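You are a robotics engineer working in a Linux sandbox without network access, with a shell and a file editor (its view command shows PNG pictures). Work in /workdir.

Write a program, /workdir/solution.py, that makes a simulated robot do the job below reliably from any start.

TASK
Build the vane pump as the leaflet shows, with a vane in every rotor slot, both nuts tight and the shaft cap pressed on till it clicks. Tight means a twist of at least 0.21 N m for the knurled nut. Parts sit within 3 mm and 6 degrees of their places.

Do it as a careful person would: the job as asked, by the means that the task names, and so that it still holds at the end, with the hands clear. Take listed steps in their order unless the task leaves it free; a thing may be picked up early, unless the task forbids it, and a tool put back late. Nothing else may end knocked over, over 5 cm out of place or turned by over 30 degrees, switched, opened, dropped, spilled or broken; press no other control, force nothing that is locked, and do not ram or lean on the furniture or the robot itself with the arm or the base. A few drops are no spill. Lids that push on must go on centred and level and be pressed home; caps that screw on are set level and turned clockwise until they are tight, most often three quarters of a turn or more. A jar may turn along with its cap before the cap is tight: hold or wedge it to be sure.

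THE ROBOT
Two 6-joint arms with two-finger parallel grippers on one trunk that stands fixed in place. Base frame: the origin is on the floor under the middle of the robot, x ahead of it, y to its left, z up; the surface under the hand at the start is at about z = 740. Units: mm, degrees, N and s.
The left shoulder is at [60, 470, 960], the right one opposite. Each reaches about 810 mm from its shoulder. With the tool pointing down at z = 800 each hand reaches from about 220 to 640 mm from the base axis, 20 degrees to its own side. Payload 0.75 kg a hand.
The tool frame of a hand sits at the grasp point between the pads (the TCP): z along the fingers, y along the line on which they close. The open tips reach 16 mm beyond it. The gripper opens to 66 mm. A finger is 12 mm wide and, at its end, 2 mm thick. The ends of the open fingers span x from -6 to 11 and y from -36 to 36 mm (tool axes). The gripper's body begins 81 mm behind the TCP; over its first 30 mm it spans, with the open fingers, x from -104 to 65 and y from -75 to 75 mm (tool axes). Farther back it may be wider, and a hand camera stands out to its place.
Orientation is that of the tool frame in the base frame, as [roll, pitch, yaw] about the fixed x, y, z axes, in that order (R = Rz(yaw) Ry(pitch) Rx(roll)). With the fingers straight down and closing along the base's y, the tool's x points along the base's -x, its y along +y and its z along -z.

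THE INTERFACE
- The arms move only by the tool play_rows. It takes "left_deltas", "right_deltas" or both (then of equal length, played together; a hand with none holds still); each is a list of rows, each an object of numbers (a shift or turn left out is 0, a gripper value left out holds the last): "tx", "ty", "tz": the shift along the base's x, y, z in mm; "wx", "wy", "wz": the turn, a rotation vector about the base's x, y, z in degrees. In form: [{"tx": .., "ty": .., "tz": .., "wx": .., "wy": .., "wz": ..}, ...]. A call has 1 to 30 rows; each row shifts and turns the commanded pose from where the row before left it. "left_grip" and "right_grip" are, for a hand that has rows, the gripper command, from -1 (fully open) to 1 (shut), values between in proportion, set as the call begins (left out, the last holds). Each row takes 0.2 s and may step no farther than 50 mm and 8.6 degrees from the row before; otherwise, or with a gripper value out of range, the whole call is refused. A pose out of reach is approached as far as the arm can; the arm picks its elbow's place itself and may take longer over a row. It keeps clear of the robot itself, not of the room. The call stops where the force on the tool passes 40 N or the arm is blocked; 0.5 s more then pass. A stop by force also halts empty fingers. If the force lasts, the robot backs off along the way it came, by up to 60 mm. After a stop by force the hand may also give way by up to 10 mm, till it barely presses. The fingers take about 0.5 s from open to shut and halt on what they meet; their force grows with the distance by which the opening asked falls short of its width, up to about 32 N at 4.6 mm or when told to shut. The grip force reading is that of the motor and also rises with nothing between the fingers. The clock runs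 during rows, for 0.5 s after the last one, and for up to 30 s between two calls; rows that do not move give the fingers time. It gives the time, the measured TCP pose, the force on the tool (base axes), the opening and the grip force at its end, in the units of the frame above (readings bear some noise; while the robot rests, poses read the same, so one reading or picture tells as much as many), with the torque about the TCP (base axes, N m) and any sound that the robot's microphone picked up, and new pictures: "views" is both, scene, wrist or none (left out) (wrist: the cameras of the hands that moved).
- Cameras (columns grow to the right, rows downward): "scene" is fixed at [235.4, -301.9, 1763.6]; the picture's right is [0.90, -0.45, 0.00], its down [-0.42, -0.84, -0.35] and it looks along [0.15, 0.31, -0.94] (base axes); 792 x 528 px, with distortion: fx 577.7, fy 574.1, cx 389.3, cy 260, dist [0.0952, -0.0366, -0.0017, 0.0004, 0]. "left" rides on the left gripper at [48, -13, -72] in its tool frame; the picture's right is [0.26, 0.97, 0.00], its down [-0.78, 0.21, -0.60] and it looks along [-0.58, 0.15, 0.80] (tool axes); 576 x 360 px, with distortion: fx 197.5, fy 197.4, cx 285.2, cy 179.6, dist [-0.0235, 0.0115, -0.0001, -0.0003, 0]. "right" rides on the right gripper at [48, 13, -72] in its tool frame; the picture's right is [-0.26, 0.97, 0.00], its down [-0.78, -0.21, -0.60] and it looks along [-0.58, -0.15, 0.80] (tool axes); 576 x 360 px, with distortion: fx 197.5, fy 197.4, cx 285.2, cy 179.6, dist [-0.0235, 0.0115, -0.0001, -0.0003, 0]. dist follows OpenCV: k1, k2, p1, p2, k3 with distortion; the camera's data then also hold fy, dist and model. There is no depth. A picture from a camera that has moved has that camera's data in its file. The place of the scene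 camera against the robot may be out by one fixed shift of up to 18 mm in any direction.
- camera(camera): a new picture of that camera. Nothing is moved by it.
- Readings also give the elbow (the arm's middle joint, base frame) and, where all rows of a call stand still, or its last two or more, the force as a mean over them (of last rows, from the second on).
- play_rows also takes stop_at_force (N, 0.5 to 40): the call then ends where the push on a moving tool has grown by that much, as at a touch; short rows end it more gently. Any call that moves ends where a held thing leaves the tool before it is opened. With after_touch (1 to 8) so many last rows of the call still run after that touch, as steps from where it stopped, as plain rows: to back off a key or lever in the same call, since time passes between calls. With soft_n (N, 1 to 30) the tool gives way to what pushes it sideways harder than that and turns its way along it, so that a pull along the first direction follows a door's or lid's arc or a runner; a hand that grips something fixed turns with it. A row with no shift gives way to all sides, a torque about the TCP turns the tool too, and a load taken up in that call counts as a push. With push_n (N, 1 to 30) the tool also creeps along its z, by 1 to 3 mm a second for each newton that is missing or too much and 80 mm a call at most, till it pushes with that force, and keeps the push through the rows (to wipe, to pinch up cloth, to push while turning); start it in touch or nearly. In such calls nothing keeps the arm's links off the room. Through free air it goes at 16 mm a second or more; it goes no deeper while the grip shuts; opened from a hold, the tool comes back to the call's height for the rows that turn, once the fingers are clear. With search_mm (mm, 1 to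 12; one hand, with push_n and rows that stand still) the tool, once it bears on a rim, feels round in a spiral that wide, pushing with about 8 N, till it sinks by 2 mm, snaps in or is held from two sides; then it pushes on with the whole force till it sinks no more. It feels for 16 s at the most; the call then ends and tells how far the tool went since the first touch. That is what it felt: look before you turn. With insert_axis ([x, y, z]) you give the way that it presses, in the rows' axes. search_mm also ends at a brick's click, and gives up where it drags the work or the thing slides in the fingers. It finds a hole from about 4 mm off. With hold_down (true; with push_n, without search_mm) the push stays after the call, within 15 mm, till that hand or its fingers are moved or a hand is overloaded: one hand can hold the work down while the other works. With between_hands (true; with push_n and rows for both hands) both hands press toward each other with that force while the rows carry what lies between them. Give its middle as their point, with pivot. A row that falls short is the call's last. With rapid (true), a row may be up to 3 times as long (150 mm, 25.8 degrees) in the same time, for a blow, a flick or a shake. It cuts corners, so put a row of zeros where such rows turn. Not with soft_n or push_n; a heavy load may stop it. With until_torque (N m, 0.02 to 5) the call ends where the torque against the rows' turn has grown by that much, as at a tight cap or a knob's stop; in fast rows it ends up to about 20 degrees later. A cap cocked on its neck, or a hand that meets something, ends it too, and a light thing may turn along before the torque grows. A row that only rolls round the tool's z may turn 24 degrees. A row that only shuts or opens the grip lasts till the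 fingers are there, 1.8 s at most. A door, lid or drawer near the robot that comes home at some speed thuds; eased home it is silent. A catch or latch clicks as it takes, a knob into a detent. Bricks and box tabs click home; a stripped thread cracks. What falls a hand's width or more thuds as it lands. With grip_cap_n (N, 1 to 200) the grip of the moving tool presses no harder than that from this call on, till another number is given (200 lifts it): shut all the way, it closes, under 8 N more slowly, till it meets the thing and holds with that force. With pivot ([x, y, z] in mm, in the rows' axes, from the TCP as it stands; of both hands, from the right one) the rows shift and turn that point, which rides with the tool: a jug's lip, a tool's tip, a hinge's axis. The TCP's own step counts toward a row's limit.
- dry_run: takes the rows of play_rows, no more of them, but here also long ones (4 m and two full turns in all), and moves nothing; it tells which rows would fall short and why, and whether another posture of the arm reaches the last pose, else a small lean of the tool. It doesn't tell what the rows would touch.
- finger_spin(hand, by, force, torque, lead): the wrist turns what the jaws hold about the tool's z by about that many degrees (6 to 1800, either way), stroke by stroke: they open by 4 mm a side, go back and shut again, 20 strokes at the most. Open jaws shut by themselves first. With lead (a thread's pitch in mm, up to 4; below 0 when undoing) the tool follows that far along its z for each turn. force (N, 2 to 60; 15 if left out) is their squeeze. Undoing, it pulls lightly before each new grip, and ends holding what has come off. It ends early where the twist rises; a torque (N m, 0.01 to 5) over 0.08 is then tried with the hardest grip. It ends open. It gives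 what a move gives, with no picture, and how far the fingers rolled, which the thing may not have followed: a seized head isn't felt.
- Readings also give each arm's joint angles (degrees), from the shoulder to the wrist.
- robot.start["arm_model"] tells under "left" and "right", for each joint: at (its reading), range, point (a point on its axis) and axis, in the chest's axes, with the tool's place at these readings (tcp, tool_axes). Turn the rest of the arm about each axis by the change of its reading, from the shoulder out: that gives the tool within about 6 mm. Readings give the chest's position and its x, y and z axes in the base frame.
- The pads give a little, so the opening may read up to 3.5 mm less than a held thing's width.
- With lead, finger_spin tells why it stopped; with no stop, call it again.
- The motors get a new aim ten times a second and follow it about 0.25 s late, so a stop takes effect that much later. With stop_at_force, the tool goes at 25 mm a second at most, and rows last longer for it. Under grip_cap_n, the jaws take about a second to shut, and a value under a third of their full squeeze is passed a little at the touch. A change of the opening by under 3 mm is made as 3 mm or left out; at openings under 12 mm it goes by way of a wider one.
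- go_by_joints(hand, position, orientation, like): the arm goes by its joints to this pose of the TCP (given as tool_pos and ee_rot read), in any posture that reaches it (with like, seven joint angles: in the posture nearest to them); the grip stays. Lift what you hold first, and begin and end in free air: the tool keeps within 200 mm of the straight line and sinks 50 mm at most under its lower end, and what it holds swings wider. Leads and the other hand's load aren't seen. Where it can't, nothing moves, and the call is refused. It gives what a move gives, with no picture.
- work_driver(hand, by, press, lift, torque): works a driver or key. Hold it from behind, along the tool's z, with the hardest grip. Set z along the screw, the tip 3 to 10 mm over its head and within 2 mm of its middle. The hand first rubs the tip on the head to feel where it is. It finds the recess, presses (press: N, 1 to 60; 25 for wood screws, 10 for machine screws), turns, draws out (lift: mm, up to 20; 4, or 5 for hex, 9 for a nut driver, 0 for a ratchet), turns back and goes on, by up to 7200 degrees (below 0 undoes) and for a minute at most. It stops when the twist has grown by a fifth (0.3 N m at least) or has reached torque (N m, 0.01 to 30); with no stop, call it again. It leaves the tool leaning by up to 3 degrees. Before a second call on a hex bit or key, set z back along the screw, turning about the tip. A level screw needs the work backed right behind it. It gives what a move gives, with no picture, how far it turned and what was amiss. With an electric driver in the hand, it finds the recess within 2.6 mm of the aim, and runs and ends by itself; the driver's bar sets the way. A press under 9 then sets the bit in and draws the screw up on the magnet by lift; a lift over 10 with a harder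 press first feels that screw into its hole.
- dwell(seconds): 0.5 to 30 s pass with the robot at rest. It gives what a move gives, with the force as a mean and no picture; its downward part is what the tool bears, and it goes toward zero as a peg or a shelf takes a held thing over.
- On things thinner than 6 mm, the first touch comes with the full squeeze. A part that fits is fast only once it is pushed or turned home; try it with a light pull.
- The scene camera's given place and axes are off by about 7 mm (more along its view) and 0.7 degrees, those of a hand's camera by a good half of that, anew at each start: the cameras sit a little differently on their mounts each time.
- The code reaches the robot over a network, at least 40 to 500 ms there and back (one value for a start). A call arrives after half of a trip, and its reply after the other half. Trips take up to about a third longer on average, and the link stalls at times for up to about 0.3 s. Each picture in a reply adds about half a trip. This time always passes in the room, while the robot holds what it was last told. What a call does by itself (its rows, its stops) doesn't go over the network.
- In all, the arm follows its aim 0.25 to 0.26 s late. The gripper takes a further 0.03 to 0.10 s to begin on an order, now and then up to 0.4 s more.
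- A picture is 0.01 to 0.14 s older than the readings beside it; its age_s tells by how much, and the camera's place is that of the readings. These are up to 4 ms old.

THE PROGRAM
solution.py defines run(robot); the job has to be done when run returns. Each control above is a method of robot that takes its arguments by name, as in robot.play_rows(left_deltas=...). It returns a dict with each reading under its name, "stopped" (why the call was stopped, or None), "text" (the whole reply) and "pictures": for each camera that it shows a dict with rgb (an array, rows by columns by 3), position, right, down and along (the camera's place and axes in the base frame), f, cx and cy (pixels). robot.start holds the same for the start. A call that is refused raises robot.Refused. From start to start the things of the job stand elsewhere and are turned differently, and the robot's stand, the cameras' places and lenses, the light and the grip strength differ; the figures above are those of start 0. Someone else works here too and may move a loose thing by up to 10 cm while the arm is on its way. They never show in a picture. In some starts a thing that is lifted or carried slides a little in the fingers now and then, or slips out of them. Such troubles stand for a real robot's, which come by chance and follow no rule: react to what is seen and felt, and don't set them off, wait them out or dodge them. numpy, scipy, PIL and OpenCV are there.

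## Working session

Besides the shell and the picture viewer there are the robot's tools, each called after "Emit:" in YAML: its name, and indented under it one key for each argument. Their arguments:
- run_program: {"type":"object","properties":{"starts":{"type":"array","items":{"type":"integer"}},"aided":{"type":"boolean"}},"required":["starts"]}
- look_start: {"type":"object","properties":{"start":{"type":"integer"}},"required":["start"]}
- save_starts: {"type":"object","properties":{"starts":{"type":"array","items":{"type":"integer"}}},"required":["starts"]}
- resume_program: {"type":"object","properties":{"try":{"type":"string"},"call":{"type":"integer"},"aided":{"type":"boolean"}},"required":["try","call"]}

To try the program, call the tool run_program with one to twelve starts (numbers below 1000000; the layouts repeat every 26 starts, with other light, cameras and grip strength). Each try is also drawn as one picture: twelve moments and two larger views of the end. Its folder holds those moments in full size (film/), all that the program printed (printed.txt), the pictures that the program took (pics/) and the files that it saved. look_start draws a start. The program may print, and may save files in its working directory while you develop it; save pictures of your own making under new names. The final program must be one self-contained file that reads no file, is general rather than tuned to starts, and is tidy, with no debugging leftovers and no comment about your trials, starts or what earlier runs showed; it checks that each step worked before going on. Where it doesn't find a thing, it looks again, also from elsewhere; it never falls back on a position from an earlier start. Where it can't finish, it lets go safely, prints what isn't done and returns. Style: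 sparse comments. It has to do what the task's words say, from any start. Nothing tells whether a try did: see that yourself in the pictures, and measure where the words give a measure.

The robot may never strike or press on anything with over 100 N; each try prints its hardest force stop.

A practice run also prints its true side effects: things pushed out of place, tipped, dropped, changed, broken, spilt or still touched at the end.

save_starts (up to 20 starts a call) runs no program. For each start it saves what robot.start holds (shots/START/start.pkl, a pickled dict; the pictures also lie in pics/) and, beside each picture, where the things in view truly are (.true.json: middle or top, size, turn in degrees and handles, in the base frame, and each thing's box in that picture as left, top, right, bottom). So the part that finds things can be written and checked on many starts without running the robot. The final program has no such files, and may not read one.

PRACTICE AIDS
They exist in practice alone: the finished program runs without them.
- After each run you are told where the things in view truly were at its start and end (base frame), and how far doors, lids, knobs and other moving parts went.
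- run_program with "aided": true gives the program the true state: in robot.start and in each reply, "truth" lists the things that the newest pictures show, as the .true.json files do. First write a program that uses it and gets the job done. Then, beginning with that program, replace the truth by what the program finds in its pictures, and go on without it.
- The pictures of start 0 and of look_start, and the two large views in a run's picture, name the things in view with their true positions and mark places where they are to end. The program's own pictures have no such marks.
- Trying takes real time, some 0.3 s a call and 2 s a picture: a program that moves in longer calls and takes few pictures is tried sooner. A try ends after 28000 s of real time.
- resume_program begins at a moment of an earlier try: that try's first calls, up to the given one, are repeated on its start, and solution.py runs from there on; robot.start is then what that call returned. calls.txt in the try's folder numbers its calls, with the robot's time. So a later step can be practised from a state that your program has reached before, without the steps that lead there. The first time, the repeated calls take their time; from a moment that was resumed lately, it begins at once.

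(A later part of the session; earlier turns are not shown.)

```bash
cd /workdir; cat src/j_hands.py
```

```text
# ---------------------------------------------------------------- picking and fitting

Plan = collections.namedtuple('Plan', 'cost arm hold grip seat', defaults=(np.inf, None, None, None, None))
EASY = 1.3
HOVER = 28.0
PROBES = (0, 2, -2, 3.5, -3.5, 0, 1, -1)


@dataclasses.dataclass(eq=False)
class Seat:
    """Where a thing belongs, on a parent or on the table.

    entries are the heights above it at which the thing meets something; it is let go at the height end.
    It comes down from the side that drift points to. ways are its choices of price, lean and end."""
    parent: Thing
    M: np.ndarray
    entries: tuple = (0,)
    end: float = 0.0
    drift: tuple = (0, 0, 0)
    lean: tuple = (0, 0, 0)
    ways: tuple = ()

    def pose(self, height=0.0):
        shift = UP * height + np.multiply(self.drift, max(height - self.entries[0] - 4, 0))
        return (self.parent.pose() if self.parent else np.eye(4)) @ moved(self.M, np.r_[shift, self.lean])

    def turned(self, M):
        return dataclasses.replace(self, M=self.M @ M)

    def choices(self):
        return [(price, dataclasses.replace(self, lean=lean, end=end)) for price, lean, end in self.ways] or [(0, self)]

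    def offset(self, thing):
        """How a thing lies against the seat: shift and turn in the axes of a level seat."""
        M = inv(self.parent.pose()) @ thing.pose() if self.parent else thing.pose()
        return local_delta(self.M, moved(M, -np.r_[0, 0, 0, self.lean]))

    def holds(self, thing, height=2.8):
        """Whether a thing is in line with the seat and at most a height above it."""
        off = self.offset(thing)
        return thing.known and norm(off[:2]) < 3.5 and -4 < off[2] < height


def approach_way(pose):
    """The direction nearest to straight up that keeps a thing midway between the fingers."""
    way = UP - pose[:3, 1] * pose[2, 1]
    return way / norm(way)


def pairing(pick, place, hold):
    """Cost of each grip at the pick, with the best like side for it at the place."""
    barred = np.where((TILTS < hold.tilts[0]) | (TILTS > hold.tilts[1]), np.inf, 0)
    return pick + place.min(-3, keepdims=True) + np.maximum(10 - TILTS, 0) / 60 + barred + hold.price


class Fitter(Cell):
    def __init__(self, robot):
        super().__init__(robot)
        self.seats, self.begun, self.shunned = {}, {}, collections.Counter()

    def pick_costs(self, arm, thing, pose, hold, more=Body()):
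        """Costs by skew, like side, azimuth and tilt; more is something else that is in the way."""
        grips, room = grip_poses(thing.kind, hold), self.room(thing) + more
        return np.array([price + pose_costs(arm.name, pose @ skew @ grips, 45 * UP, thing.kind.weight, room,
                                            hold.wide, hold.width)
                         for price, skew in skews(thing.kind, hold)])

    def least_pick(self, thing, pose, more=Body()):
        return min(self.pick_costs(arm, thing, pose, hold, more).min() + hold.price + self.shunned[thing, arm, hold]
                   for arm in self.arms.values() for hold in thing.kind.holds if hold.suits(pose))

    def place_costs(self, arm, kind, seat, hold, room):
        """Costs by the seat's choice, like side, azimuth and tilt."""
        return np.array([price + pose_costs(arm.name, way.pose(way.end) @ grip_poses(kind, hold),
                                            (way.pose(way.entries[0] + HOVER) - way.pose(way.end))[:3, 3], kind.weight,
                                            room, hold.width - 1, hold.loose) for price, way in seat.choices()])

    def places(self, thing, seat):
        """The costs of putting a thing on a seat, by arm and hold."""
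        room = self.room(thing)
        return {(arm, hold): self.place_costs(arm, thing.kind, seat, hold, room) + self.shunned[thing, arm, hold]
                for arm in self.arms.values() for hold in thing.kind.holds
                if (not hold.spare if seat.parent else hold.suits(thing.pose()))}

    def plan(self, thing, seat, places=None, pose=None, former=Plan()):
        """How a thing is best taken from pose to its seat, which is turned to suit the grip."""
        kind, best, pose = thing.kind, Plan(), thing.pose() if pose is None else pose
        for (arm, hold), place in (places or self.places(thing, seat)).items():
            if place.min() + hold.price >= best.cost + 0.3 or not hold.suits(pose):
                continue
            cost = pairing(self.pick_costs(arm, thing, pose, hold), place.min(0), hold)
            grips = grip_poses(kind, hold)
            askew = np.array([skew @ grips for _, skew in skews(kind, hold)])
            if former.arm is arm:
                cost -= 0.3 * (np.abs(askew - former.grip).max((-2, -1)) < 1e-6)
            i = np.unravel_index(cost.argmin(), cost.shape)
            if cost[i] < best.cost:
                way, side = np.unravel_index(place[..., i[2], i[3]].argmin(), place.shape[:2])
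                turned = seat.choices()[way][1].turned(grips[side, i[2], i[3]] @ inv(grips[i[1:]]))
                best = Plan(cost[i], arm, hold, askew[i], turned)
        return best

    def free_spots(self, thing, rest, period):
        """Poses for a thing in a rest on free parts of the table, and how cramped each is."""
        points = np.array(grid(range(280, 601, 40), range(-400, 401, 40), [TABLE]), float)
        reach = xf(rest, thing.kind.shape.skin)[:, 0].max()
        gaps = np.min([s.distance(points + UP * 8) for s in self.room(thing).solids], 0) - reach
        yaws = range(0, period or 1, 20)
        return (np.array([flat(*p, yaw) @ rest for p in points[gaps > 22] for yaw in yaws]),
                np.repeat(crowding(gaps[gaps > 22], 22, 110), len(yaws)))

    def layover(self, thing, rest, seat, places):
        """The cost of changing the grip at a free spot of the table, and that spot."""
        kind = thing.kind
        spots, cramped = self.free_spots(thing, rest, kind.period if tilt_of(rest) < 45 else 360)
        legs = np.full((2, len(spots)), np.inf)
        for arm, hold in itertools.product(self.arms.values(), kind.holds):
            first, second = hold.suits(thing.pose()), (arm, hold) in places and hold.suits(rest)
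            clear = above_ground(kind, hold, rest)
            if clear.any() and (first or second):
                there = np.full((len(spots), *clear.shape), np.inf, np.float32)
                grips = grip_poses(kind, hold)[clear]
                there[:, clear] = pose_costs(arm.name, spots[:, None] @ grips, 45 * UP, kind.weight)
                if first:
                    pick = self.pick_costs(arm, thing, thing.pose(), hold).min(0)
                    legs[0] = np.minimum(legs[0], pairing(pick, there, hold).min((1, 2, 3)))
                if second:
                    legs[1] = np.minimum(legs[1], pairing(there, places[arm, hold].min(0), hold).min((1, 2, 3)))
        hoped, best = legs.sum(0), (np.inf, None)
        for i in np.argsort(hoped + 0.7 * cramped + norm(spots[:, :3, 3] - thing.middle(), axis=1) / 2000)[:90:3]:
            if hoped[i] < best[0] - 0.25:
                spot = Seat(None, spots[i])
                cost = self.plan(thing, spot).cost + self.plan(thing, seat, places, spots[i]).cost
                best = min(best, (cost, spot), key=lambda b: b[0])
        return best

    def over(self, thing, grip, height):
        pose = thing.pose() @ grip
        return shifted(pose, approach_way(pose) * height)

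    def confirm(self, arm, thing):
        self.look([arm], thing)
        if thing.score < 0.38:
            thing.unsettle(1.5, 0, 0, 2)
            arm.hand.loosen()
            thing.size = 0.0
            if not self.world.observe(self.views[arm], arm.hand.camera, [thing], 0.48):
                raise Trouble(f'the {thing.kind.name} is not where it was')

    def reach_round(self, arm, thing, grip, clear):
        """Lowers the open fingers round a thing, starting over whenever one of them lands on it."""
        for _ in range(3):
            self.confirm(arm, thing)
            arm.line(self.over(thing, grip, clear - 3), 3)
            arm.trim(self.over(thing, grip, clear - 3), across=1.2, height=3)
            arm.line(self.over(thing, grip, 1.5), 5, free=False)
            self.look([arm], thing)
            arm.trim(self.over(thing, grip, 0.5), across=1.3, tries=2, free=False)
            if (arm.pose() - self.over(thing, grip, 0))[2, 3] < 3.5:
                return True
            arm.line(self.over(thing, grip, clear + 3), 4, free=False)
            thing.unsettle(1.5, 0, 0, 1.5)
        return False

    def grasp(self, thing, seat, places=None):
        """Takes hold of a thing for its seat: the arm, and the seat turned to suit the grip."""
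        kind, plan, root, places = thing.kind, Plan(), thing.root(), places or self.places(thing, seat)
        for _ in range(4):
            former, plan = plan, self.plan(thing, seat, places, former=plan)
            _, arm, hold, grip, turned = plan
            if not arm:
                raise Trouble(f'no hand can take the {kind.name} to its place')
            clear = kind.depth(hold) + 6
            back = self.over(thing, grip, clear + 10) @ flat(8, 0, -35)
            if former.arm is arm and norm(delta(arm.pose(), back)) < 25:
                break
            self.travel(arm, back)
            if root is not self.base:
                root.unsettle(2.1, *np.multiply(LEANS.get(root.kind, (0, 0)), 0.7), 1)
            self.confirm(arm, thing)
            if not self.identify(arm, thing):
                raise Trouble(f'the {kind.name} is not the plate that lies there')
        self.make_room(arm, [self.over(thing, grip, h) for h in (0, 40)])
        arm.line(self.over(thing, grip, clear), 10, wait=1, **arm.fingers(hold.wide))
        arrived = self.reach_round(arm, thing, grip, clear)
        if arrived and hold.height < 1:
            arm.line(self.over(thing, grip, -2), 2, free=False)
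        if arrived:
            arm.grip(0, 4)
        if not arrived or not arm.spans(hold.width):
            arm.grip(hold.wide)
            self.shunned.update({(thing, arm, h): 0.5 for h in (kind.holds if not arrived else [hold])})
            raise Trouble(f'the fingers missed the {kind.name}')
        arm.take_up(thing, hold)
        self.look([arm])
        return arm, turned

    def pick(self, thing, seat, places=None):
        """Grasps a thing and lifts it, easing it out if it jams in its hole."""
        place = thing.parent, thing.M
        arm, seat = self.grasp(thing, seat, places)
        self.begun.pop(thing, None)
        start = arm.pose()
        for tries in range(4):
            if tries:
                arm.line(start, 4, free=False)
                arm.sway(start, raised(start, 20), thing.M[:3, 3], 0.5 * tries, pace=1)
            arm.line(raised(start, 40), 8)
            self.see_load([arm])
            if (arm.pose() - start)[2, 3] > 20:
                return arm, seat
        arm.line(start, 4, free=False)
        self.shunned[thing, arm, arm.hold] += 0.7
        thing.put(*place, IN_PLACE)
        self.release(arm, arm.hold.wide)
        arm.line(raised(start, 40), 8)
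        raise Trouble(f'the {thing.kind.name} is stuck')

    def see_load(self, eyes, *focus, jolt=1.0):
        """Looks, and checks that the first of the hands still has its load."""
        arm = eyes[0]
        if not arm.spans(arm.hold.width):
            raise Trouble(f'the {arm.load.kind.name} has slipped from the fingers')
        self.look(eyes, *focus, jolt=jolt)

    def topple(self, plate):
        """Pushes a plate that stands on its long edge over onto its foot, and finds it again."""
        push = -45 * plate.pose()[:3, 2] * (1, 1, 0)
        starts = flat(*(plate.middle() - 0.6 * push)[:2], TABLE) @ pinches(SWEEP, 46).reshape(-1, 4, 4)
        costs = {arm: pose_costs(arm.name, starts, 35 * UP, 0, self.room(), 0, 0)
                 + pose_costs(arm.name, frame(push) @ starts, 35 * UP, 0, self.room(plate), 0, 0)
                 for arm in self.arms.values()}
        arm = min(costs, key=lambda a: costs[a].min())
        if costs[arm].min() == np.inf:
            raise Trouble(f'no hand can lay the {plate.kind.name} flat')
        start = starts[costs[arm].argmin()]
        self.travel(arm, raised(start, 35))
        arm.grip(0, 4)
        for shift in (0 * push, push, push + 35 * UP):
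            arm.line(shifted(start, shift), 5, free=False)
        arm.grip(OPEN)
        plate.put(None, shifted(plate.pose(), push), np.zeros(6))
        self.locate(plate)

    def slides(self, plate):
        """Poses on the table that a plate can be slid to in a straight line, with their costs, the cheapest first."""
        pose, room, slides = plate.pose(), self.room(plate), []
        body = Body([(plate.kind.shape, raised(pose, 3))])
        for azimuth in range(0, 360, 20):
            shifts = np.outer(range(0, 161, 10), rz(azimuth)[:, 0])
            gaps = body.clearance(np.array([frame(shift) for shift in shifts]), room)
            for shift in shifts[np.minimum.accumulate(gaps > min(gaps[0], 3) - 2)][4::3]:
                end = plate.kind.level(shifted(pose, shift), TABLE)
                slides.append((self.least_pick(plate, end) + norm(shift) / 200, end))
        return sorted(slides, key=lambda s: s[0])

    def drag(self, plate, cost):
        """Slides a plate, by the shut fingertips in its bore, to where taking it costs less; and finds it again."""
        def bore(pose):
            return frame(xf(pose, UP * plate.kind.height * (pose[2, 2] > 0)))

        hooks, room, best = pinches(SWEEP, -4).reshape(-1, 4, 4), self.room(plate), (cost + 3, None, None, None)
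        for (price, end), arm in itertools.product(self.slides(plate)[:12], self.arms.values()):
            way = np.linspace(bore(plate.pose()), bore(end), 3)[:, None] @ hooks
            total = price + pose_costs(arm.name, way, 30 * UP, 0, room, 0, 0).max(0)
            best = min(best, (total.min(), arm, hooks[total.argmin()], end), key=lambda b: b[0])
        _, arm, hook, end = best
        log('drag %.1f -> %.1f' % (cost, best[0]), S(plate.middle(), 0), arm and (arm.name, S(end[:3, 3], 0), tilt_of(hook)))
        if not arm:
            return
        self.make_room(arm, [bore(plate.pose()) @ hook, bore(end) @ hook])
        self.travel(arm, raised(bore(plate.pose()) @ hook, 30))
        self.look([arm], plate)
        arm.line(raised(bore(plate.pose()) @ hook, 12), 6, wait=3, **arm.fingers(0))
        self.look([arm], plate)
        arm.trim(raised(bore(plate.pose()) @ hook, 9), across=1.2, height=2)
        for pose in plate.pose(), end:
            arm.line(bore(pose) @ hook, 4, free=False, push=5)
        arm.line(raised(arm.pose(), 40), 6, free=False)
        arm.grip(OPEN)
        plate.put(None, end, np.zeros(6))
        plate.fell = True
        self.locate(plate)

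    def lay_handy(self, thing, seat, places, anyway=False):
        """Moves a thing to a free spot of the table if one grip will not take it to its seat."""
< truncated lines 287-333 >
... + np.array(grid((-r, r), (-r, r), (3, 10, 18)))
        order = np.argsort(cost)[:min((cost < np.inf).sum(), 260)]
        if len(order):
            cost[order] += 2 * crowding(hand_body(arm.hand.opening).clearance(views[order], busy), 8, 25)
        for i in order:
            cost[i] += 3 * (hidden(screens, eyes[i], marks) | hidden(fingers, lens, xf(inv(views[i]), marks))).mean()
        for i in sorted(order, key=lambda i: cost[i])[:4]:
            if cost[i] < np.inf and (i == 0 or self.go(arm, views[i])):
                return [worker, arm]
        self.make_room(worker, poses)
        return [worker]

    def above(self, arm, seat, height):
        """Tool pose that has the load at a height above its seat."""
        return seat.pose(height) @ inv(arm.load.M)

    def aim_at(self, seat, height, eyes):
        arm = eyes[0]
        for _ in range(3):
            off = seat.offset(arm.load)
            if norm(off[:2]) < 0.7 and norm(off[3:]) < 0.43 * arm.load.kind.slant and abs(off[2] - height) < 2:
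                break
            arm.trim(self.above(arm, seat, height), arm.load.M[:3, 3], 0.7, 2, 2)
            self.see_load(eyes, seat.parent)

    def line_up(self, arm, seat, later=()):
        """Brings the load to above where it enters, and returns its hand and the one that watches."""
        entry = seat.entries[0]
        self.travel(arm, self.above(arm, seat, entry + HOVER))
        self.see_load([arm], seat.parent)
        poses = [self.above(arm, seat, h) for h in (entry + 3, seat.end, entry + 40)]
        eyes = self.watch(arm, seat.pose(entry)[:3, 3], poses + list(later))
        self.begun[arm.load] = seat
        self.see_load(eyes, seat.parent)
        for height, step in ((11, 8), (4, 3)):
            arm.line(self.above(arm, seat, entry + height), step)
            self.see_load(eyes, seat.parent)
        self.aim_at(seat, entry + 3, eyes)
        return eyes

    def probes(self, thing, seat):
        """The seat, shifted to and fro along the line on which the thing's place over it is least sure."""
        M, A = self.world.relative(seat.parent, thing)
        J = M[:2, :3] @ A[:3]
        spreads, ways = np.linalg.eigh(J @ self.world.P @ J.T)
        way = np.r_[ways[:, 1], 0] * np.clip(2 * np.sqrt(spreads[1]), 0.6, 1)
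        log('   probes %.2f' % np.sqrt(spreads[1]), S(way))
        return (dataclasses.replace(seat, M=shifted(seat.M, way * shift)) for shift in PROBES)

    def lower(self, seat, eyes):
        """Works the load down to where it is let go, backing off wherever it catches."""
        arm, stalls, tries, slack, probes = eyes[0], 0, 0, 0.0, None
        thing = arm.load
        off = seat.offset(thing)
        while off[2] > seat.end + 1:
            height = off[2]
            ahead = max([e for e in seat.entries if e < height + 4], default=-np.inf)
            step = 4.5 if height < ahead + 4 else min(max(height - ahead - 2, 4.5), 14)
            start, goal = (self.above(arm, seat, h - slack) for h in (height, max(height - step, seat.end - 2)))
            twist = 0.6 * stalls * bool(thing.kind.period)
            arm.sway(start, goal, thing.M[:3, 3], 0.8 + 0.5 * stalls, twist, step / 6.5)
            if seat.parent is self.rotor:
                self.rotor.doubt((0.05, 0.05, 0, 0, 0, 1))
            self.see_load(eyes, seat.parent, jolt=3)
            off = seat.offset(thing)
            log('   off', S(off))
            stalls, slack = (stalls + 1, min(slack + 2.5, 7.5)) if height - off[2] < 1.2 else (0, slack / 2)
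            perched = norm(off[:2]) > 1.2 and any(abs(off[2] - e) < 2 for e in seat.entries)
            askew = norm(off[3:5]) > thing.kind.slant
            grace = 1 if not stalls else 1.5 if seat.end > 15 else 2.8
            if off[2] < seat.end + grace and not perched and (seat.end > 0 or not askew):
                break
            if stalls > (0 if perched else 2) or askew:
                stalls, tries, slack = 0, tries + 1, slack / 3
                if tries > len(PROBES):
                    raise Trouble(f'the {thing.kind.name} does not go in')
                if thing.kind in SMALL and off[2] > seat.entries[0] - 2.5 and not perched:
                    probes = probes or self.probes(thing, seat)
                    seat = next(probes)
                back = min(off[2] + 5 + 4 * askew * (tries - 1), max(off[2], seat.entries[0]) + 5)
                arm.line(self.above(arm, seat, back), 3, free=False)
                self.see_load(eyes, seat.parent, jolt=3)
                self.aim_at(seat, back - 1, eyes)
                off = seat.offset(thing)

    def release(self, arm, opening):
        arm.drop()
        arm.relax()
        arm.grip(opening)

    def flush(self, vane, eyes):
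        """Whether a steep view has a vane's colour in its slot and none round about; None without such a view."""
        marks = grid((-3, 0, 3), [0], [0]) + grid((-3, 1, 5), (-5.5, 5.5), [0]) + grid((-9, 11.5), [0], [0])
        points = xf(vane.pose() @ flat(z=22.4), marks)
        for arm in eyes:
            view, camera = self.views[arm], arm.hand.camera
            C, ray = xf(inv(camera.pose()), points), camera.pose()[:3, 3] - points[1]
            shown = view.shows(C) & ~hidden(self.world.solids_but(camera, VANE, RING, ROTOR), np.zeros(3), C)
            if ray[2] > 0.5 * norm(ray) and norm(ray) < 200 and shown[:3].sum() > 1 and shown[3:].sum() > 4:
                brown = view.sample(view.likeness('brown'), C) > 0.8
                log('   flush', arm.name, shown * 1, brown * 1)
                return brown[:3][shown[:3]].mean() > 0.6 and (brown & shown)[3:].sum() < 2
        return None

    def on_seat(self, thing, seat, eyes):
        """Whether the latest pictures, or more of them, have a thing on its seat."""
        if seat.parent is not self.rotor:
            shown = thing.score > 0.35
            if shown and thing.score < 0.58:
                scores = (thing.score for _ in self.looks_round(thing.middle(), 135, thing))
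                shown = next(scores, 1) > 0.45 or next(scores, 0) > 0.45
            return shown and seat.holds(thing) and norm(seat.offset(thing)[3:5]) < 2.5
        for arms in itertools.chain([eyes], ([arm] for arm in self.looks_round(seat.pose(22)[:3, 3], 125, self.base))):
            thing.M = seat.M
            if self.flush(thing, arms):
                return True
        return False

    def let_go(self, seat, eyes):
        """Leaves the load on its seat, and checks that it is there."""
        arm = eyes[0]
        thing, hold, seat = arm.load, arm.hold, dataclasses.replace(seat, lean=(0, 0, 0))
        left = inv(seat.parent.pose()) @ thing.pose()
        self.release(arm, hold.loose)
        thing.put(seat.parent, seat.M, (0.3, 0.3, 1.5, 0.7, 0.7, 1.5 * thing.oriented()))
        try:
            arm.line(raised(arm.pose(), thing.kind.depth(hold) + 25), 8)
            self.look(eyes, thing)
            log('   seated', S(seat.offset(thing)), '%.2f' % thing.score, true_of(thing.kind.name, thing.middle()))
            if not self.on_seat(thing, seat, eyes):
                raise Trouble(f'the {thing.kind.name} is not on its seat')
        except Trouble:
            thing.put(seat.parent, left, IN_PLACE)
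            raise
        self.fix(thing, seat)

    def fix(self, thing, seat):
        self.begun.pop(thing, None)
        thing.put(seat.parent, seat.M @ flat(yaw=seat.offset(thing)[5]), [0.2] * 5 + [0.7 * thing.oriented()])

    def put_in(self, arm, seat):
        eyes = self.line_up(arm, seat)
        self.lower(seat, eyes)
        self.let_go(seat, eyes)

    def set_down(self, arm, spot):
        thing, hold = arm.load, arm.hold
        self.make_room(arm, [self.above(arm, spot, 0)])
        self.travel(arm, self.above(arm, spot, 35))
        self.see_load([arm])
        for height in (8, 3, -2, -4):
            arm.line(self.above(arm, spot, height), 4, free=height > 5)
            if height < 0 and (thing.middle() - xf(spot.pose(height + 3), thing.kind.middle))[2] > 0:
                break
        thing.put(None, thing.kind.level(thing.pose(), TABLE), np.zeros(6))
        thing.unsettle(3, *FIRM, 3)
        thing.fell = True
        self.release(arm, hold.wide)
        arm.line(raised(arm.pose(), thing.kind.depth(hold) + 35), 8)
        self.confirm(arm, thing)

    def threaded(self, thing):
        """Whether a thing has entered its seat so far that it stays there when it is let go."""
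        return thing in self.begun and self.begun[thing].holds(thing, self.begun[thing].entries[0] - 4)

    def fit(self, thing, seat):
        """Takes a thing to its seat; a plate that has stuck on its way down is worked on from there."""
        if thing.root() is self.base and thing not in self.begun and norm((thing.pose() - seat.pose())[:3, 3]) < 3:
            return
        if seat.entries[0] < 32 or not self.threaded(thing):
            return self.put_in(*self.fetch(thing, seat))
        seat = self.begun[thing]
        arm, _ = self.grasp(thing, seat)
        eyes = self.watch(arm, thing.middle(), [arm.pose(), self.above(arm, seat, seat.end), raised(arm.pose(), 40)])
        self.lower(seat, eyes)
        self.let_go(seat, eyes)

    def holes(self, thing):
        """The free places in the tray and in the pump body that take a thing."""
        holes = [Seat(self.tray, M, (26 - M[2, 3],), 3) for kind, M in TRAY_PLACES if kind is thing.kind]
        holes += [seat for part, seat in self.seats.items() if part is thing or part.kind is thing.kind is PIN]
        return [hole for hole in holes if not any(hole.holds(t) for t in self.world.known() if t is not thing)]

    def put_away(self, arm):
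        """Leaves the load wherever that is easiest: a slender one in a hole, others on the table."""
        thing, hold, room, slender = arm.load, arm.hold, self.room(), arm.load.kind in SLENDER
        self.shunned[thing, arm, hold] += 0.7
        self.begun.pop(thing, None)
        spots, cramped = self.free_spots(thing, hold.rest, 360)
        spots[:, 2, 3] -= min(hand_body(hold.wide).clearance(spots[:1] @ inv(thing.M), Body())[0], 0)
        poses = spots @ inv(thing.M)
        easy = np.argsort(pose_costs(arm.name, poses, 45 * UP, arm.weight) + cramped)[:200]
        costs = cramped[easy] + pose_costs(arm.name, poses[easy], 45 * UP, arm.weight, room, hold.width, hold.wide)
        choices = [(costs[i] + 5 * slender, Seat(None, spots[easy[i]])) for i in np.argsort(costs)[:12:4]]
        for hole in self.holes(thing) * slender:
            seats = [hole.turned(flat(yaw=yaw)) for yaw in range(0, 360, thing.kind.period or 10)]
            poses = np.array([self.above(arm, seat, seat.end) for seat in seats])
            costs = pose_costs(arm.name, poses, 60 * UP, arm.weight, room, hold.width, hold.loose)
            choices.append((costs.min() + 2 * (hole.parent is self.base), seats[costs.argmin()]))
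        for cost, seat in sorted(choices, key=lambda c: c[0]):
            if cost < np.inf and self.go(arm, self.above(arm, seat, seat.entries[0] + 35)):
                return (self.put_in if seat.parent else self.set_down)(arm, seat)
        self.go_home(self.other(arm))
        raise Trouble(f'there is nowhere to leave the {thing.kind.name}')

    def free_hand(self, arm):
        """Takes a hand out of the work and leaves what it still holds in a safe place."""
        thing = arm.load
        if thing and not arm.spans(arm.hold.width):
            thing.put(None, thing.pose(), np.zeros(6))
            thing.known, thing.fell = False, True
            arm.drop()
        elif thing and self.threaded(thing):
            parent = self.begun[thing].parent
            thing.put(parent, inv(parent.pose()) @ thing.pose(), IN_PLACE)
            self.release(arm, arm.hold.loose)
        if not arm.load and arm.asked < arm.hand.opening:
            self.release(arm, arm.hand.opening + 8)
        foot = min(thing.pose()[2, 3], arm.pose()[2, 3] - 20) if arm.load else arm.pose()[2, 3] - 16
        rise = min(BODY_TOP + 85 - foot, 85)
        clear = raised(arm.pose(), rise)
        if rise > 0 and norm((clear - self.base.pose())[:2, 3]) < 70 and arm.straight(clear) is not None:
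            arm.line(clear, 5, free=False)
        if arm.load:
            self.put_away(arm)
        elif arm.hand.opening < 10:
            arm.grip(30)

    def found_in(self, thing, seat):
        """Looks whether a thing that was last over a seat has come down on it, or has stuck on its way there."""
        seat, last = dataclasses.replace(seat, lean=(0, 0, 0), drift=(0, 0, 0)), thing.pose()
        off, sigma = seat.offset(thing), np.array([1, 1, 1.5, 3, 3, 2 * bool(thing.kind.period)])
        heights = np.arange(0, np.clip(off[2], 0, seat.entries[0] + 3) + 2, 4)
        near = norm(off[:2]) < (12 if thing.kind in (PIN, VANE) else 45)
        guesses = [(seat.parent, raised(seat.M, height), sigma * (1 if height else 0.4)) for height in heights]
        scores, thing.known = np.zeros((0, len(heights))), False
        for arm in self.looks_round(seat.pose(thing.kind.height)[:3, 3], 130, seat.parent) if near else ():
            scores = np.vstack([scores, 0 * heights])
            for k, guess in enumerate(guesses):
                thing.put(*guess)
                scores[-1, k] = (self.world.match(self.views[arm], arm.hand.camera, [thing]) or (None, 0.4))[1]
            log('   in', S(scores[-1], 2))
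            thing.put(*guesses[0])
            if seat.parent is self.rotor and self.flush(thing, [arm]):
                self.fix(thing, seat)
                return True
            thing.known = False
        scores = scores.min(0, initial=min(len(scores), 1)) + 0.03 * (heights == 0)
        if scores.max() > (0.63 if seat.parent is self.rotor else 0.45):
            thing.put(*guesses[scores.argmax()])
            self.look([arm], thing)
            if seat.holds(thing) and self.on_seat(thing, seat, [arm]):
                self.fix(thing, seat)
                return True
            if seat.parent is not self.rotor or not seat.holds(thing):
                return True
        thing.put(None, last, np.zeros(6))
        thing.known, thing.fell = False, True
        return False

    def recover(self, thing):
        """Frees the hands after trouble with a thing, and finds out where it is."""
        for arm in self.arms.values():
            self.free_hand(arm)
        if thing in self.begun:
            if self.found_in(thing, self.begun[thing]):
                return
            del self.begun[thing]
        elif thing.known and thing.root() is self.base and (thing.kind is not NUT or self.borne_out(thing)):
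            return
        if thing.known or not any(self.found_in(thing, hole) for hole in self.holes(thing)):
            self.locate(thing)
        if not thing.parent and thing in self.seats and self.seats[thing].holds(thing):
            self.fix(thing, self.seats[thing])
```

```bash
cd /workdir; sed -n 285,336p src/j_hands.py; cat src/h_plan.py
```

```text
    def lay_handy(self, thing, seat, places, anyway=False):
        """Moves a thing to a free spot of the table if one grip will not take it to its seat."""
        kind, slender = thing.kind, thing.kind in SLENDER
        if not thing.known or (self.plan(thing, seat, places).cost > EASY and thing.root() is thing
                               and not self.borne_out(thing)):
            self.locate(thing)
        if kind in PLATES and abs(thing.pose()[2, 1]) > 0.8:
            self.topple(thing)
        if kind in PLATES and abs(thing.pose()[2, 2]) > 0.6 and thing.root() is thing:
            if (cost := self.least_pick(thing, thing.pose())) > (4 if thing.fell else 7):
                self.drag(thing, cost)
        for relaid in range(2):
            cost = np.inf if anyway else self.plan(thing, seat, places).cost
            detour, spot = (np.inf, None) if slender or cost <= EASY else self.layover(thing, UPRIGHT, seat, places)
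            log('direct %.1f detour %.1f' % (cost, detour))
            if relaid or tilt_of(thing.pose()) < 45 or min(cost, detour) < 7:
                break
            upright = {(arm, hold): np.where(above_ground(kind, hold, UPRIGHT), 0, np.inf)[None]
                       for arm in self.arms.values() for hold in kind.holds}
            price, side = self.layover(thing, kind.rests[1], seat, places if slender else upright)
            log('relay %.1f' % price)
            if not side or price > min(cost, detour) + 3:
                break
            self.set_down(*self.pick(thing, side))
        if detour + (1.0 if kind is VANE else 0.6) < cost:
            self.set_down(*self.pick(thing, spot))

    def fetch(self, thing, seat):
        places = self.places(thing, seat)
        self.lay_handy(thing, seat, places)
        return self.pick(thing, seat, places)

    def watch(self, worker, target, poses):
        """Brings the other hand's camera to where it sees target from another side than the worker's does."""
        arm = self.other(worker)
        views = np.r_[arm.pose()[None], viewpoints(arm.name, target, (135, 175, 230), (12, 25, 40, 55))]
        eyes = views[:, :3, 3] + views[:, :3, :3] @ CAMERA[arm.name][:3, 3]
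        rays = (eyes - target) / norm(eyes - target, axis=1)[:, None]
        own = xf(poses[0], CAMERA[worker.name][:3, 3]) - target
        q = inverse(arm.name, views)
        cost = (strain(q) + 1.5 * (rays[:, :2] @ own[:2] / norm(own[:2])) ** 2 + norm(eyes - target, axis=1) / 150
                + 0.8 * (rays[:, 2] - 0.45) ** 2 + np.nan_to_num(np.abs(q - arm.hand.joints())).max(1) / 500)
        C = xf(inv(arm.hand.camera.pose()), target)
        cost[0] += -0.25 if abs(C[0]) < 0.7 * C[2] and -0.6 * C[2] < C[1] < 0.15 * C[2] else np.inf
        busy = sum((arm_body(worker, pose) for pose in poses), self.room())
        screens = hand_body(worker.hand.opening, None, poses[0], 1.5).solids + self.room().solids
        fingers, lens = hand_body(arm.hand.opening, grow=3).solids[:4], CAMERA[arm.name][:3, 3]
        r = min(worker.load.kind.high[0], 20) if worker.load else 10
        marks = target + np.array(grid((-r, r), (-r, r), (3, 10, 18)))
        order = np.argsort(cost)[:min((cost < np.inf).sum(), 260)]
        if len(order):
            cost[order] += 2 * crowding(hand_body(arm.hand.opening).clearance(views[order], busy), 8, 25)
# ---------------------------------------------------------------- clearance, ways and grips

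FAR = 30.0
SWEEP, TILTS = np.arange(0, 360, 10), np.arange(-40, 66, 5)


class Body:
    """Solids and skin points of several shapes in one frame."""

    def __init__(self, placed=(), grow=0.0):
        self.solids = [s.at(M, grow) for shape, M in placed for s in shape.solids]
        self.skin = np.vstack([np.zeros((0, 3))] + [xf(M, shape.skin) for shape, M in placed])
        self.grow = np.full(len(self.skin), grow)

    def __add__(self, other):
        both = Body()
        both.solids, both.skin = self.solids + other.solids, np.vstack([self.skin, other.skin])
        both.grow = np.r_[self.grow, other.grow]
        return both

    def clearance(self, poses, room):
        """How near this body comes to the table or to room, at each pose; FAR at the most."""
        R, p = poses[:, :3, :3], poses[:, :3, 3]
        skin = self.skin @ R.transpose(0, 2, 1) + p[:, None]
        gap = np.minimum(skin[..., 2].min(1) - TABLE, FAR)
        low, high = skin.min((0, 1)) - FAR - 15, skin.max((0, 1)) + FAR + 15
        keep = ((room.skin > low) & (room.skin < high)).all(1)
        points, grow = room.skin[keep], room.grow[keep]
        for s in self.solids:
            i, j = np.nonzero(cdist(R @ s.centre + p, points) < s.radius + FAR)
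            np.minimum.at(gap, i, s.distance(np.einsum('nk,nkj->nj', points[j] - p[i], R[i])) - grow[j])
        flat_skin = skin.reshape(-1, 3)
        for s in room.solids:
            if norm(np.clip(s.centre, low, high) - s.centre) < s.radius:
                i = np.flatnonzero(cdist(flat_skin, s.centre[None])[:, 0] < s.radius + FAR)
                np.minimum.at(gap, i // len(self.skin), s.distance(flat_skin[i]))
        return gap


STAND = Body([(stand(), np.eye(4))])


def hand_body(opening, load=None, at=np.eye(4), grow=0.0):
    return Body([(hand_shape(round(opening)), at)] + ([(load.kind.shape, at @ load.M)] if load else []), grow)


def arm_body(arm, pose=None):
    """A hand with its load and forearm, and a margin, as something for the other hand to keep clear of."""
    pose = arm.pose() if pose is None else pose
    _, _, points = chain(arm.name, np.nan_to_num(inverse(arm.name, pose)))
    forearm = Shape().hull([p + c for p in points[2:4] for c in grid(*[(-36, 36)] * 3)])
    return hand_body(arm.hand.opening, arm.load, pose, 12) + Body([(forearm, np.eye(4))], 12)


def crowding(gap, least, ample):
    return np.where(gap < least, np.inf, np.maximum(1 - (gap - least) / (ample - least), 0) ** 2)


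def pinches(azimuths, height):
    """Tool poses, by azimuth and tilt, that pinch the z axis with the fingertips down to height."""
    poses = np.array([[tool((0, 0, 0), a, t) for t in TILTS] for a in azimuths])
    lowest = (poses[..., 2, :3] @ np.array([(8.1, 0, 16.3), (-1.8, 0, 16.3)]).T).min(-1)
    poses[..., :3, 3] = -poses[..., :3, :3] @ PINCH
    poses[..., 2, 3] = height - lowest
    return poses


@functools.lru_cache(None)
def grip_poses(kind, hold):
    """A hold as tool poses in the thing's frame, by like side, azimuth on that side and tilt."""
    centre = UP * (hold.height + 5)
    poses = frame(centre + (hold.x, 0, 0), rx(hold.roll)) @ frame(-centre) @ pinches(hold.azimuths, hold.height)
    return np.array([flat(yaw=side) @ inv(hold.rest) @ poses for side in range(0, 360, kind.period or 10)])


def above_ground(kind, hold, rest):
    """Which grips of a hold keep the hand off the table while the thing lies on it in a rest."""
    grips = flat(z=TABLE + 1.5) @ rest @ grip_poses(kind, hold)
    return (hand_body(hold.width).clearance(grips.reshape(-1, 4, 4), Body()) > 0.5).reshape(grips.shape[:-2])


def skews(kind, hold):
    """Small turns by which the open fingers may stand askew to a plate, which they then square up: price, turn."""
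    angles = grid((0, 5, -5), (0, 8, -8), [0]) if kind in PLATES and not hold.spare else [(0, 0, 0)]
    return [(abs(roll) / 10 + abs(yaw) / 20, frame(kind.middle, rz(yaw) @ rx(roll)) @ frame(-kind.middle))
            for roll, yaw, _ in angles]


def pose_costs(hand, poses, rise, weight=0.0, room=None, first=None, then=None):
    """How awkward it is to come down by rise to each tool pose, with the fingers at one opening and then at another."""
    shape, poses = poses.shape[:-2], poses.reshape(-1, 4, 4)
    above, near = (poses + frame(shift) - np.eye(4) for shift in (rise, 1.5 * UP))
    q, q_above = inverse(hand, poses), inverse(hand, above)
    cost = np.maximum(strain(q), strain(q_above)) + 0.4 * (poses[:, 2, 2] + 1)
    cost += 0.1 * (np.nan_to_num(q[:, 5]) / 90) ** 2 + np.where(np.abs(q - q_above).max(1) < 60, 0, np.inf)
    cost += np.interp(burden(hand, poses, weight), (900, 1050, 1150), (0, 0.9, 3.5))
    if room is not None:
        for opening, at, least, ample, price in ((first, near, -0.5, 4, 3), (then, near, -2.5, 3, 1),
                                                 (first, above, 1, 10, 0.7)):
            i = np.flatnonzero(cost < np.inf)
            if len(i):
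                cost[i] += price * crowding(hand_body(opening).clearance(at[i], room), least, ample)
    return cost.reshape(shape)


def joint_path(corners, pace=1.0):
    path = []
    for a, b in zip(corners, corners[1:]):
        n = int(np.max(np.abs(b - a) / JOINT_PACE / pace)) + 1
        path += [a + (b - a) * (k + 1) / n for k in range(n)]
    return path


def safest(arm, ways, room):
    """The first way, given by corners, that is clear and within the shoulder's strength; else nearly so, or None."""
    body, best = hand_body(max(arm.hand.opening, arm.asked), arm.load), (-5.0, None)
    for corners in ways:
        path = np.array([corners[0]] + joint_path(corners, 0.4))
        poses = np.array([forward(arm.name, q) for q in path])
        went, gap = np.r_[0, np.cumsum(norm(np.diff(poses[:, :3, 3], axis=0), axis=1))], body.clearance(poses, room)
        need = np.minimum(np.minimum(gap[0] + 0.2 * went, gap[-1] + 0.2 * (went[-1] - went)) - 1, 20)
        hoist = -np.diff(path[:, 1]).clip(None, 0) @ (burden(arm.name, poses[1:], arm.weight) > STALL)
        spare = min(((gap - need) / (1 + need.clip(0) / 15)).min(), 1 - 3 * hoist)
        if spare > 0:
            return corners
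        best = max(best, (spare, corners), key=lambda c: c[0])
    return best[1]


def find_way(arm, goal, room):
    """Corners, in joint angles, of a clear way to goal; None if there is none."""
    a, b = arm.hand.joints(), inverse(arm.name, goal)
    if np.isnan(b).any():
        return None

    def lifted(q, height, back=0):
        pose = forward(arm.name, q)
        inward = (shoulder(arm.name) - pose[:3, 3]) * (1, 1, 0)
        for more in (0, 15, 40):
            up = inverse(arm.name, shifted(pose, UP * height + inward / norm(inward) * (back + more)))
            if strain(up) < np.inf and np.abs(up - q).max() < 70:
                return up
        return q - (0, height / 10, 0, 0, 0, 0)

    home = inverse(arm.name, home_pose(arm.name))
    ways, lifts = [[a, b]], [(25, 0), (55, 0), (40, 50), (90, 0), (90, 60), (140, 20), (60, 120), (160, 100)]
    for lift in lifts:
        up_a, up_b = lifted(a, *lift), lifted(b, *lift)
        ways += [[a, up_a, b], [a, up_b, b], [a, up_a, up_b, b]]
    for height in (30, 70, 130):
        ways += [[a, lifted(a, height), home, lifted(b, height), b]]
    if max(arm.burden(a), arm.burden(b)) > HEAVY:
        ways += [[a, lifted(a, *lift), lifted(b, height, 130), b]
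                 for lift in lifts + [(0, 60), (110, 160)] for height in (20, 60)]
    return safest(arm, sorted(ways, key=lambda w: len(arm.paced(joint_path(w)))), room)


def tuck(arm, room):
    """Corners of a way that eases the shoulder without it: the elbow lifts the load, and the wrist swings it inward."""
    q, ways = arm.hand.joints(), []
    for height, aside, yaw in grid((0, 35, 65, 90), (0, 8, -8, 16, -16, 24, -24),
                                   (50, -50, 90, -90, 130, -130, 165, -165)):
        up, aside = by_elbow(arm.name, raised(arm.pose(), height), q[1]), np.r_[aside, np.zeros(5)]
        pose = forward(arm.name, up + aside)
        wrist = frame(xf(pose, (0, 0, -WRIST)))
        poses = np.array([wrist @ flat(yaw=yaw * k / 4) @ inv(wrist) @ pose for k in range(5)])
        swing = np.vstack([inverse(arm.name, poses), by_elbow(arm.name, raised(poses[-1], -height), q[1])])
        for first, rest in itertools.product([up, q + aside / 2, q + aside][:1 + 2 * aside.any()], (swing[:-1], swing)):
            way = np.vstack([q, first, rest])
            if ((strain(way[1:]) < np.inf).all() and np.abs(np.diff(way, axis=0)).max() < 70
                    and arm.burden(way[-1]) < arm.burden(q) - 20):
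                ways.append(list(way))
    return safest(arm, sorted(ways, key=lambda w: max(arm.burden(w[-1]), HEAVY - 30) + len(joint_path(w))), room)


def home_pose(hand):
    return tool((300, 400 * SIDES[hand], 1000), -15 * SIDES[hand], -5)


def parks(hand):
    side = SIDES[hand]
    return [tool((230, 640 * side, 1020), 42 * side, -10), home_pose(hand),
            tool((250, 170 * side, 1060), -55 * side, -5)]


def shadow(hand, pose, eye, points):
    """Which points an arm at a tool pose hides from eye."""
    joints = np.vstack([chain(hand, inverse(hand, pose))[2][1:4], pose[:3, 3]])
    links = np.vstack(np.linspace(joints[:-1], joints[1:], 8)) - eye
    along = links @ ((points - eye) / norm(points - eye, axis=1)[:, None]).T
    return ((along > 0) & ((links ** 2).sum(1)[:, None] - along ** 2 < 80 ** 2)).any(0)


def viewpoints(hand, target, distances, elevations, aims=(6, 14, 22)):
    """Tool poses from which the hand's camera has target clear of its fingers."""
    poses = []
    for azimuth, elevation, aim, distance in itertools.product(range(0, 360, 15), elevations, aims, distances):
        pose = tool((0, 0, 0), azimuth, 90 - elevation - aim)
        eye = target - rz(azimuth) @ ry(elevation) @ (distance, 0, 0)
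        poses.append(shifted(pose, eye - xf(pose, CAMERA[hand][:3, 3])))
    return np.array(poses)
```

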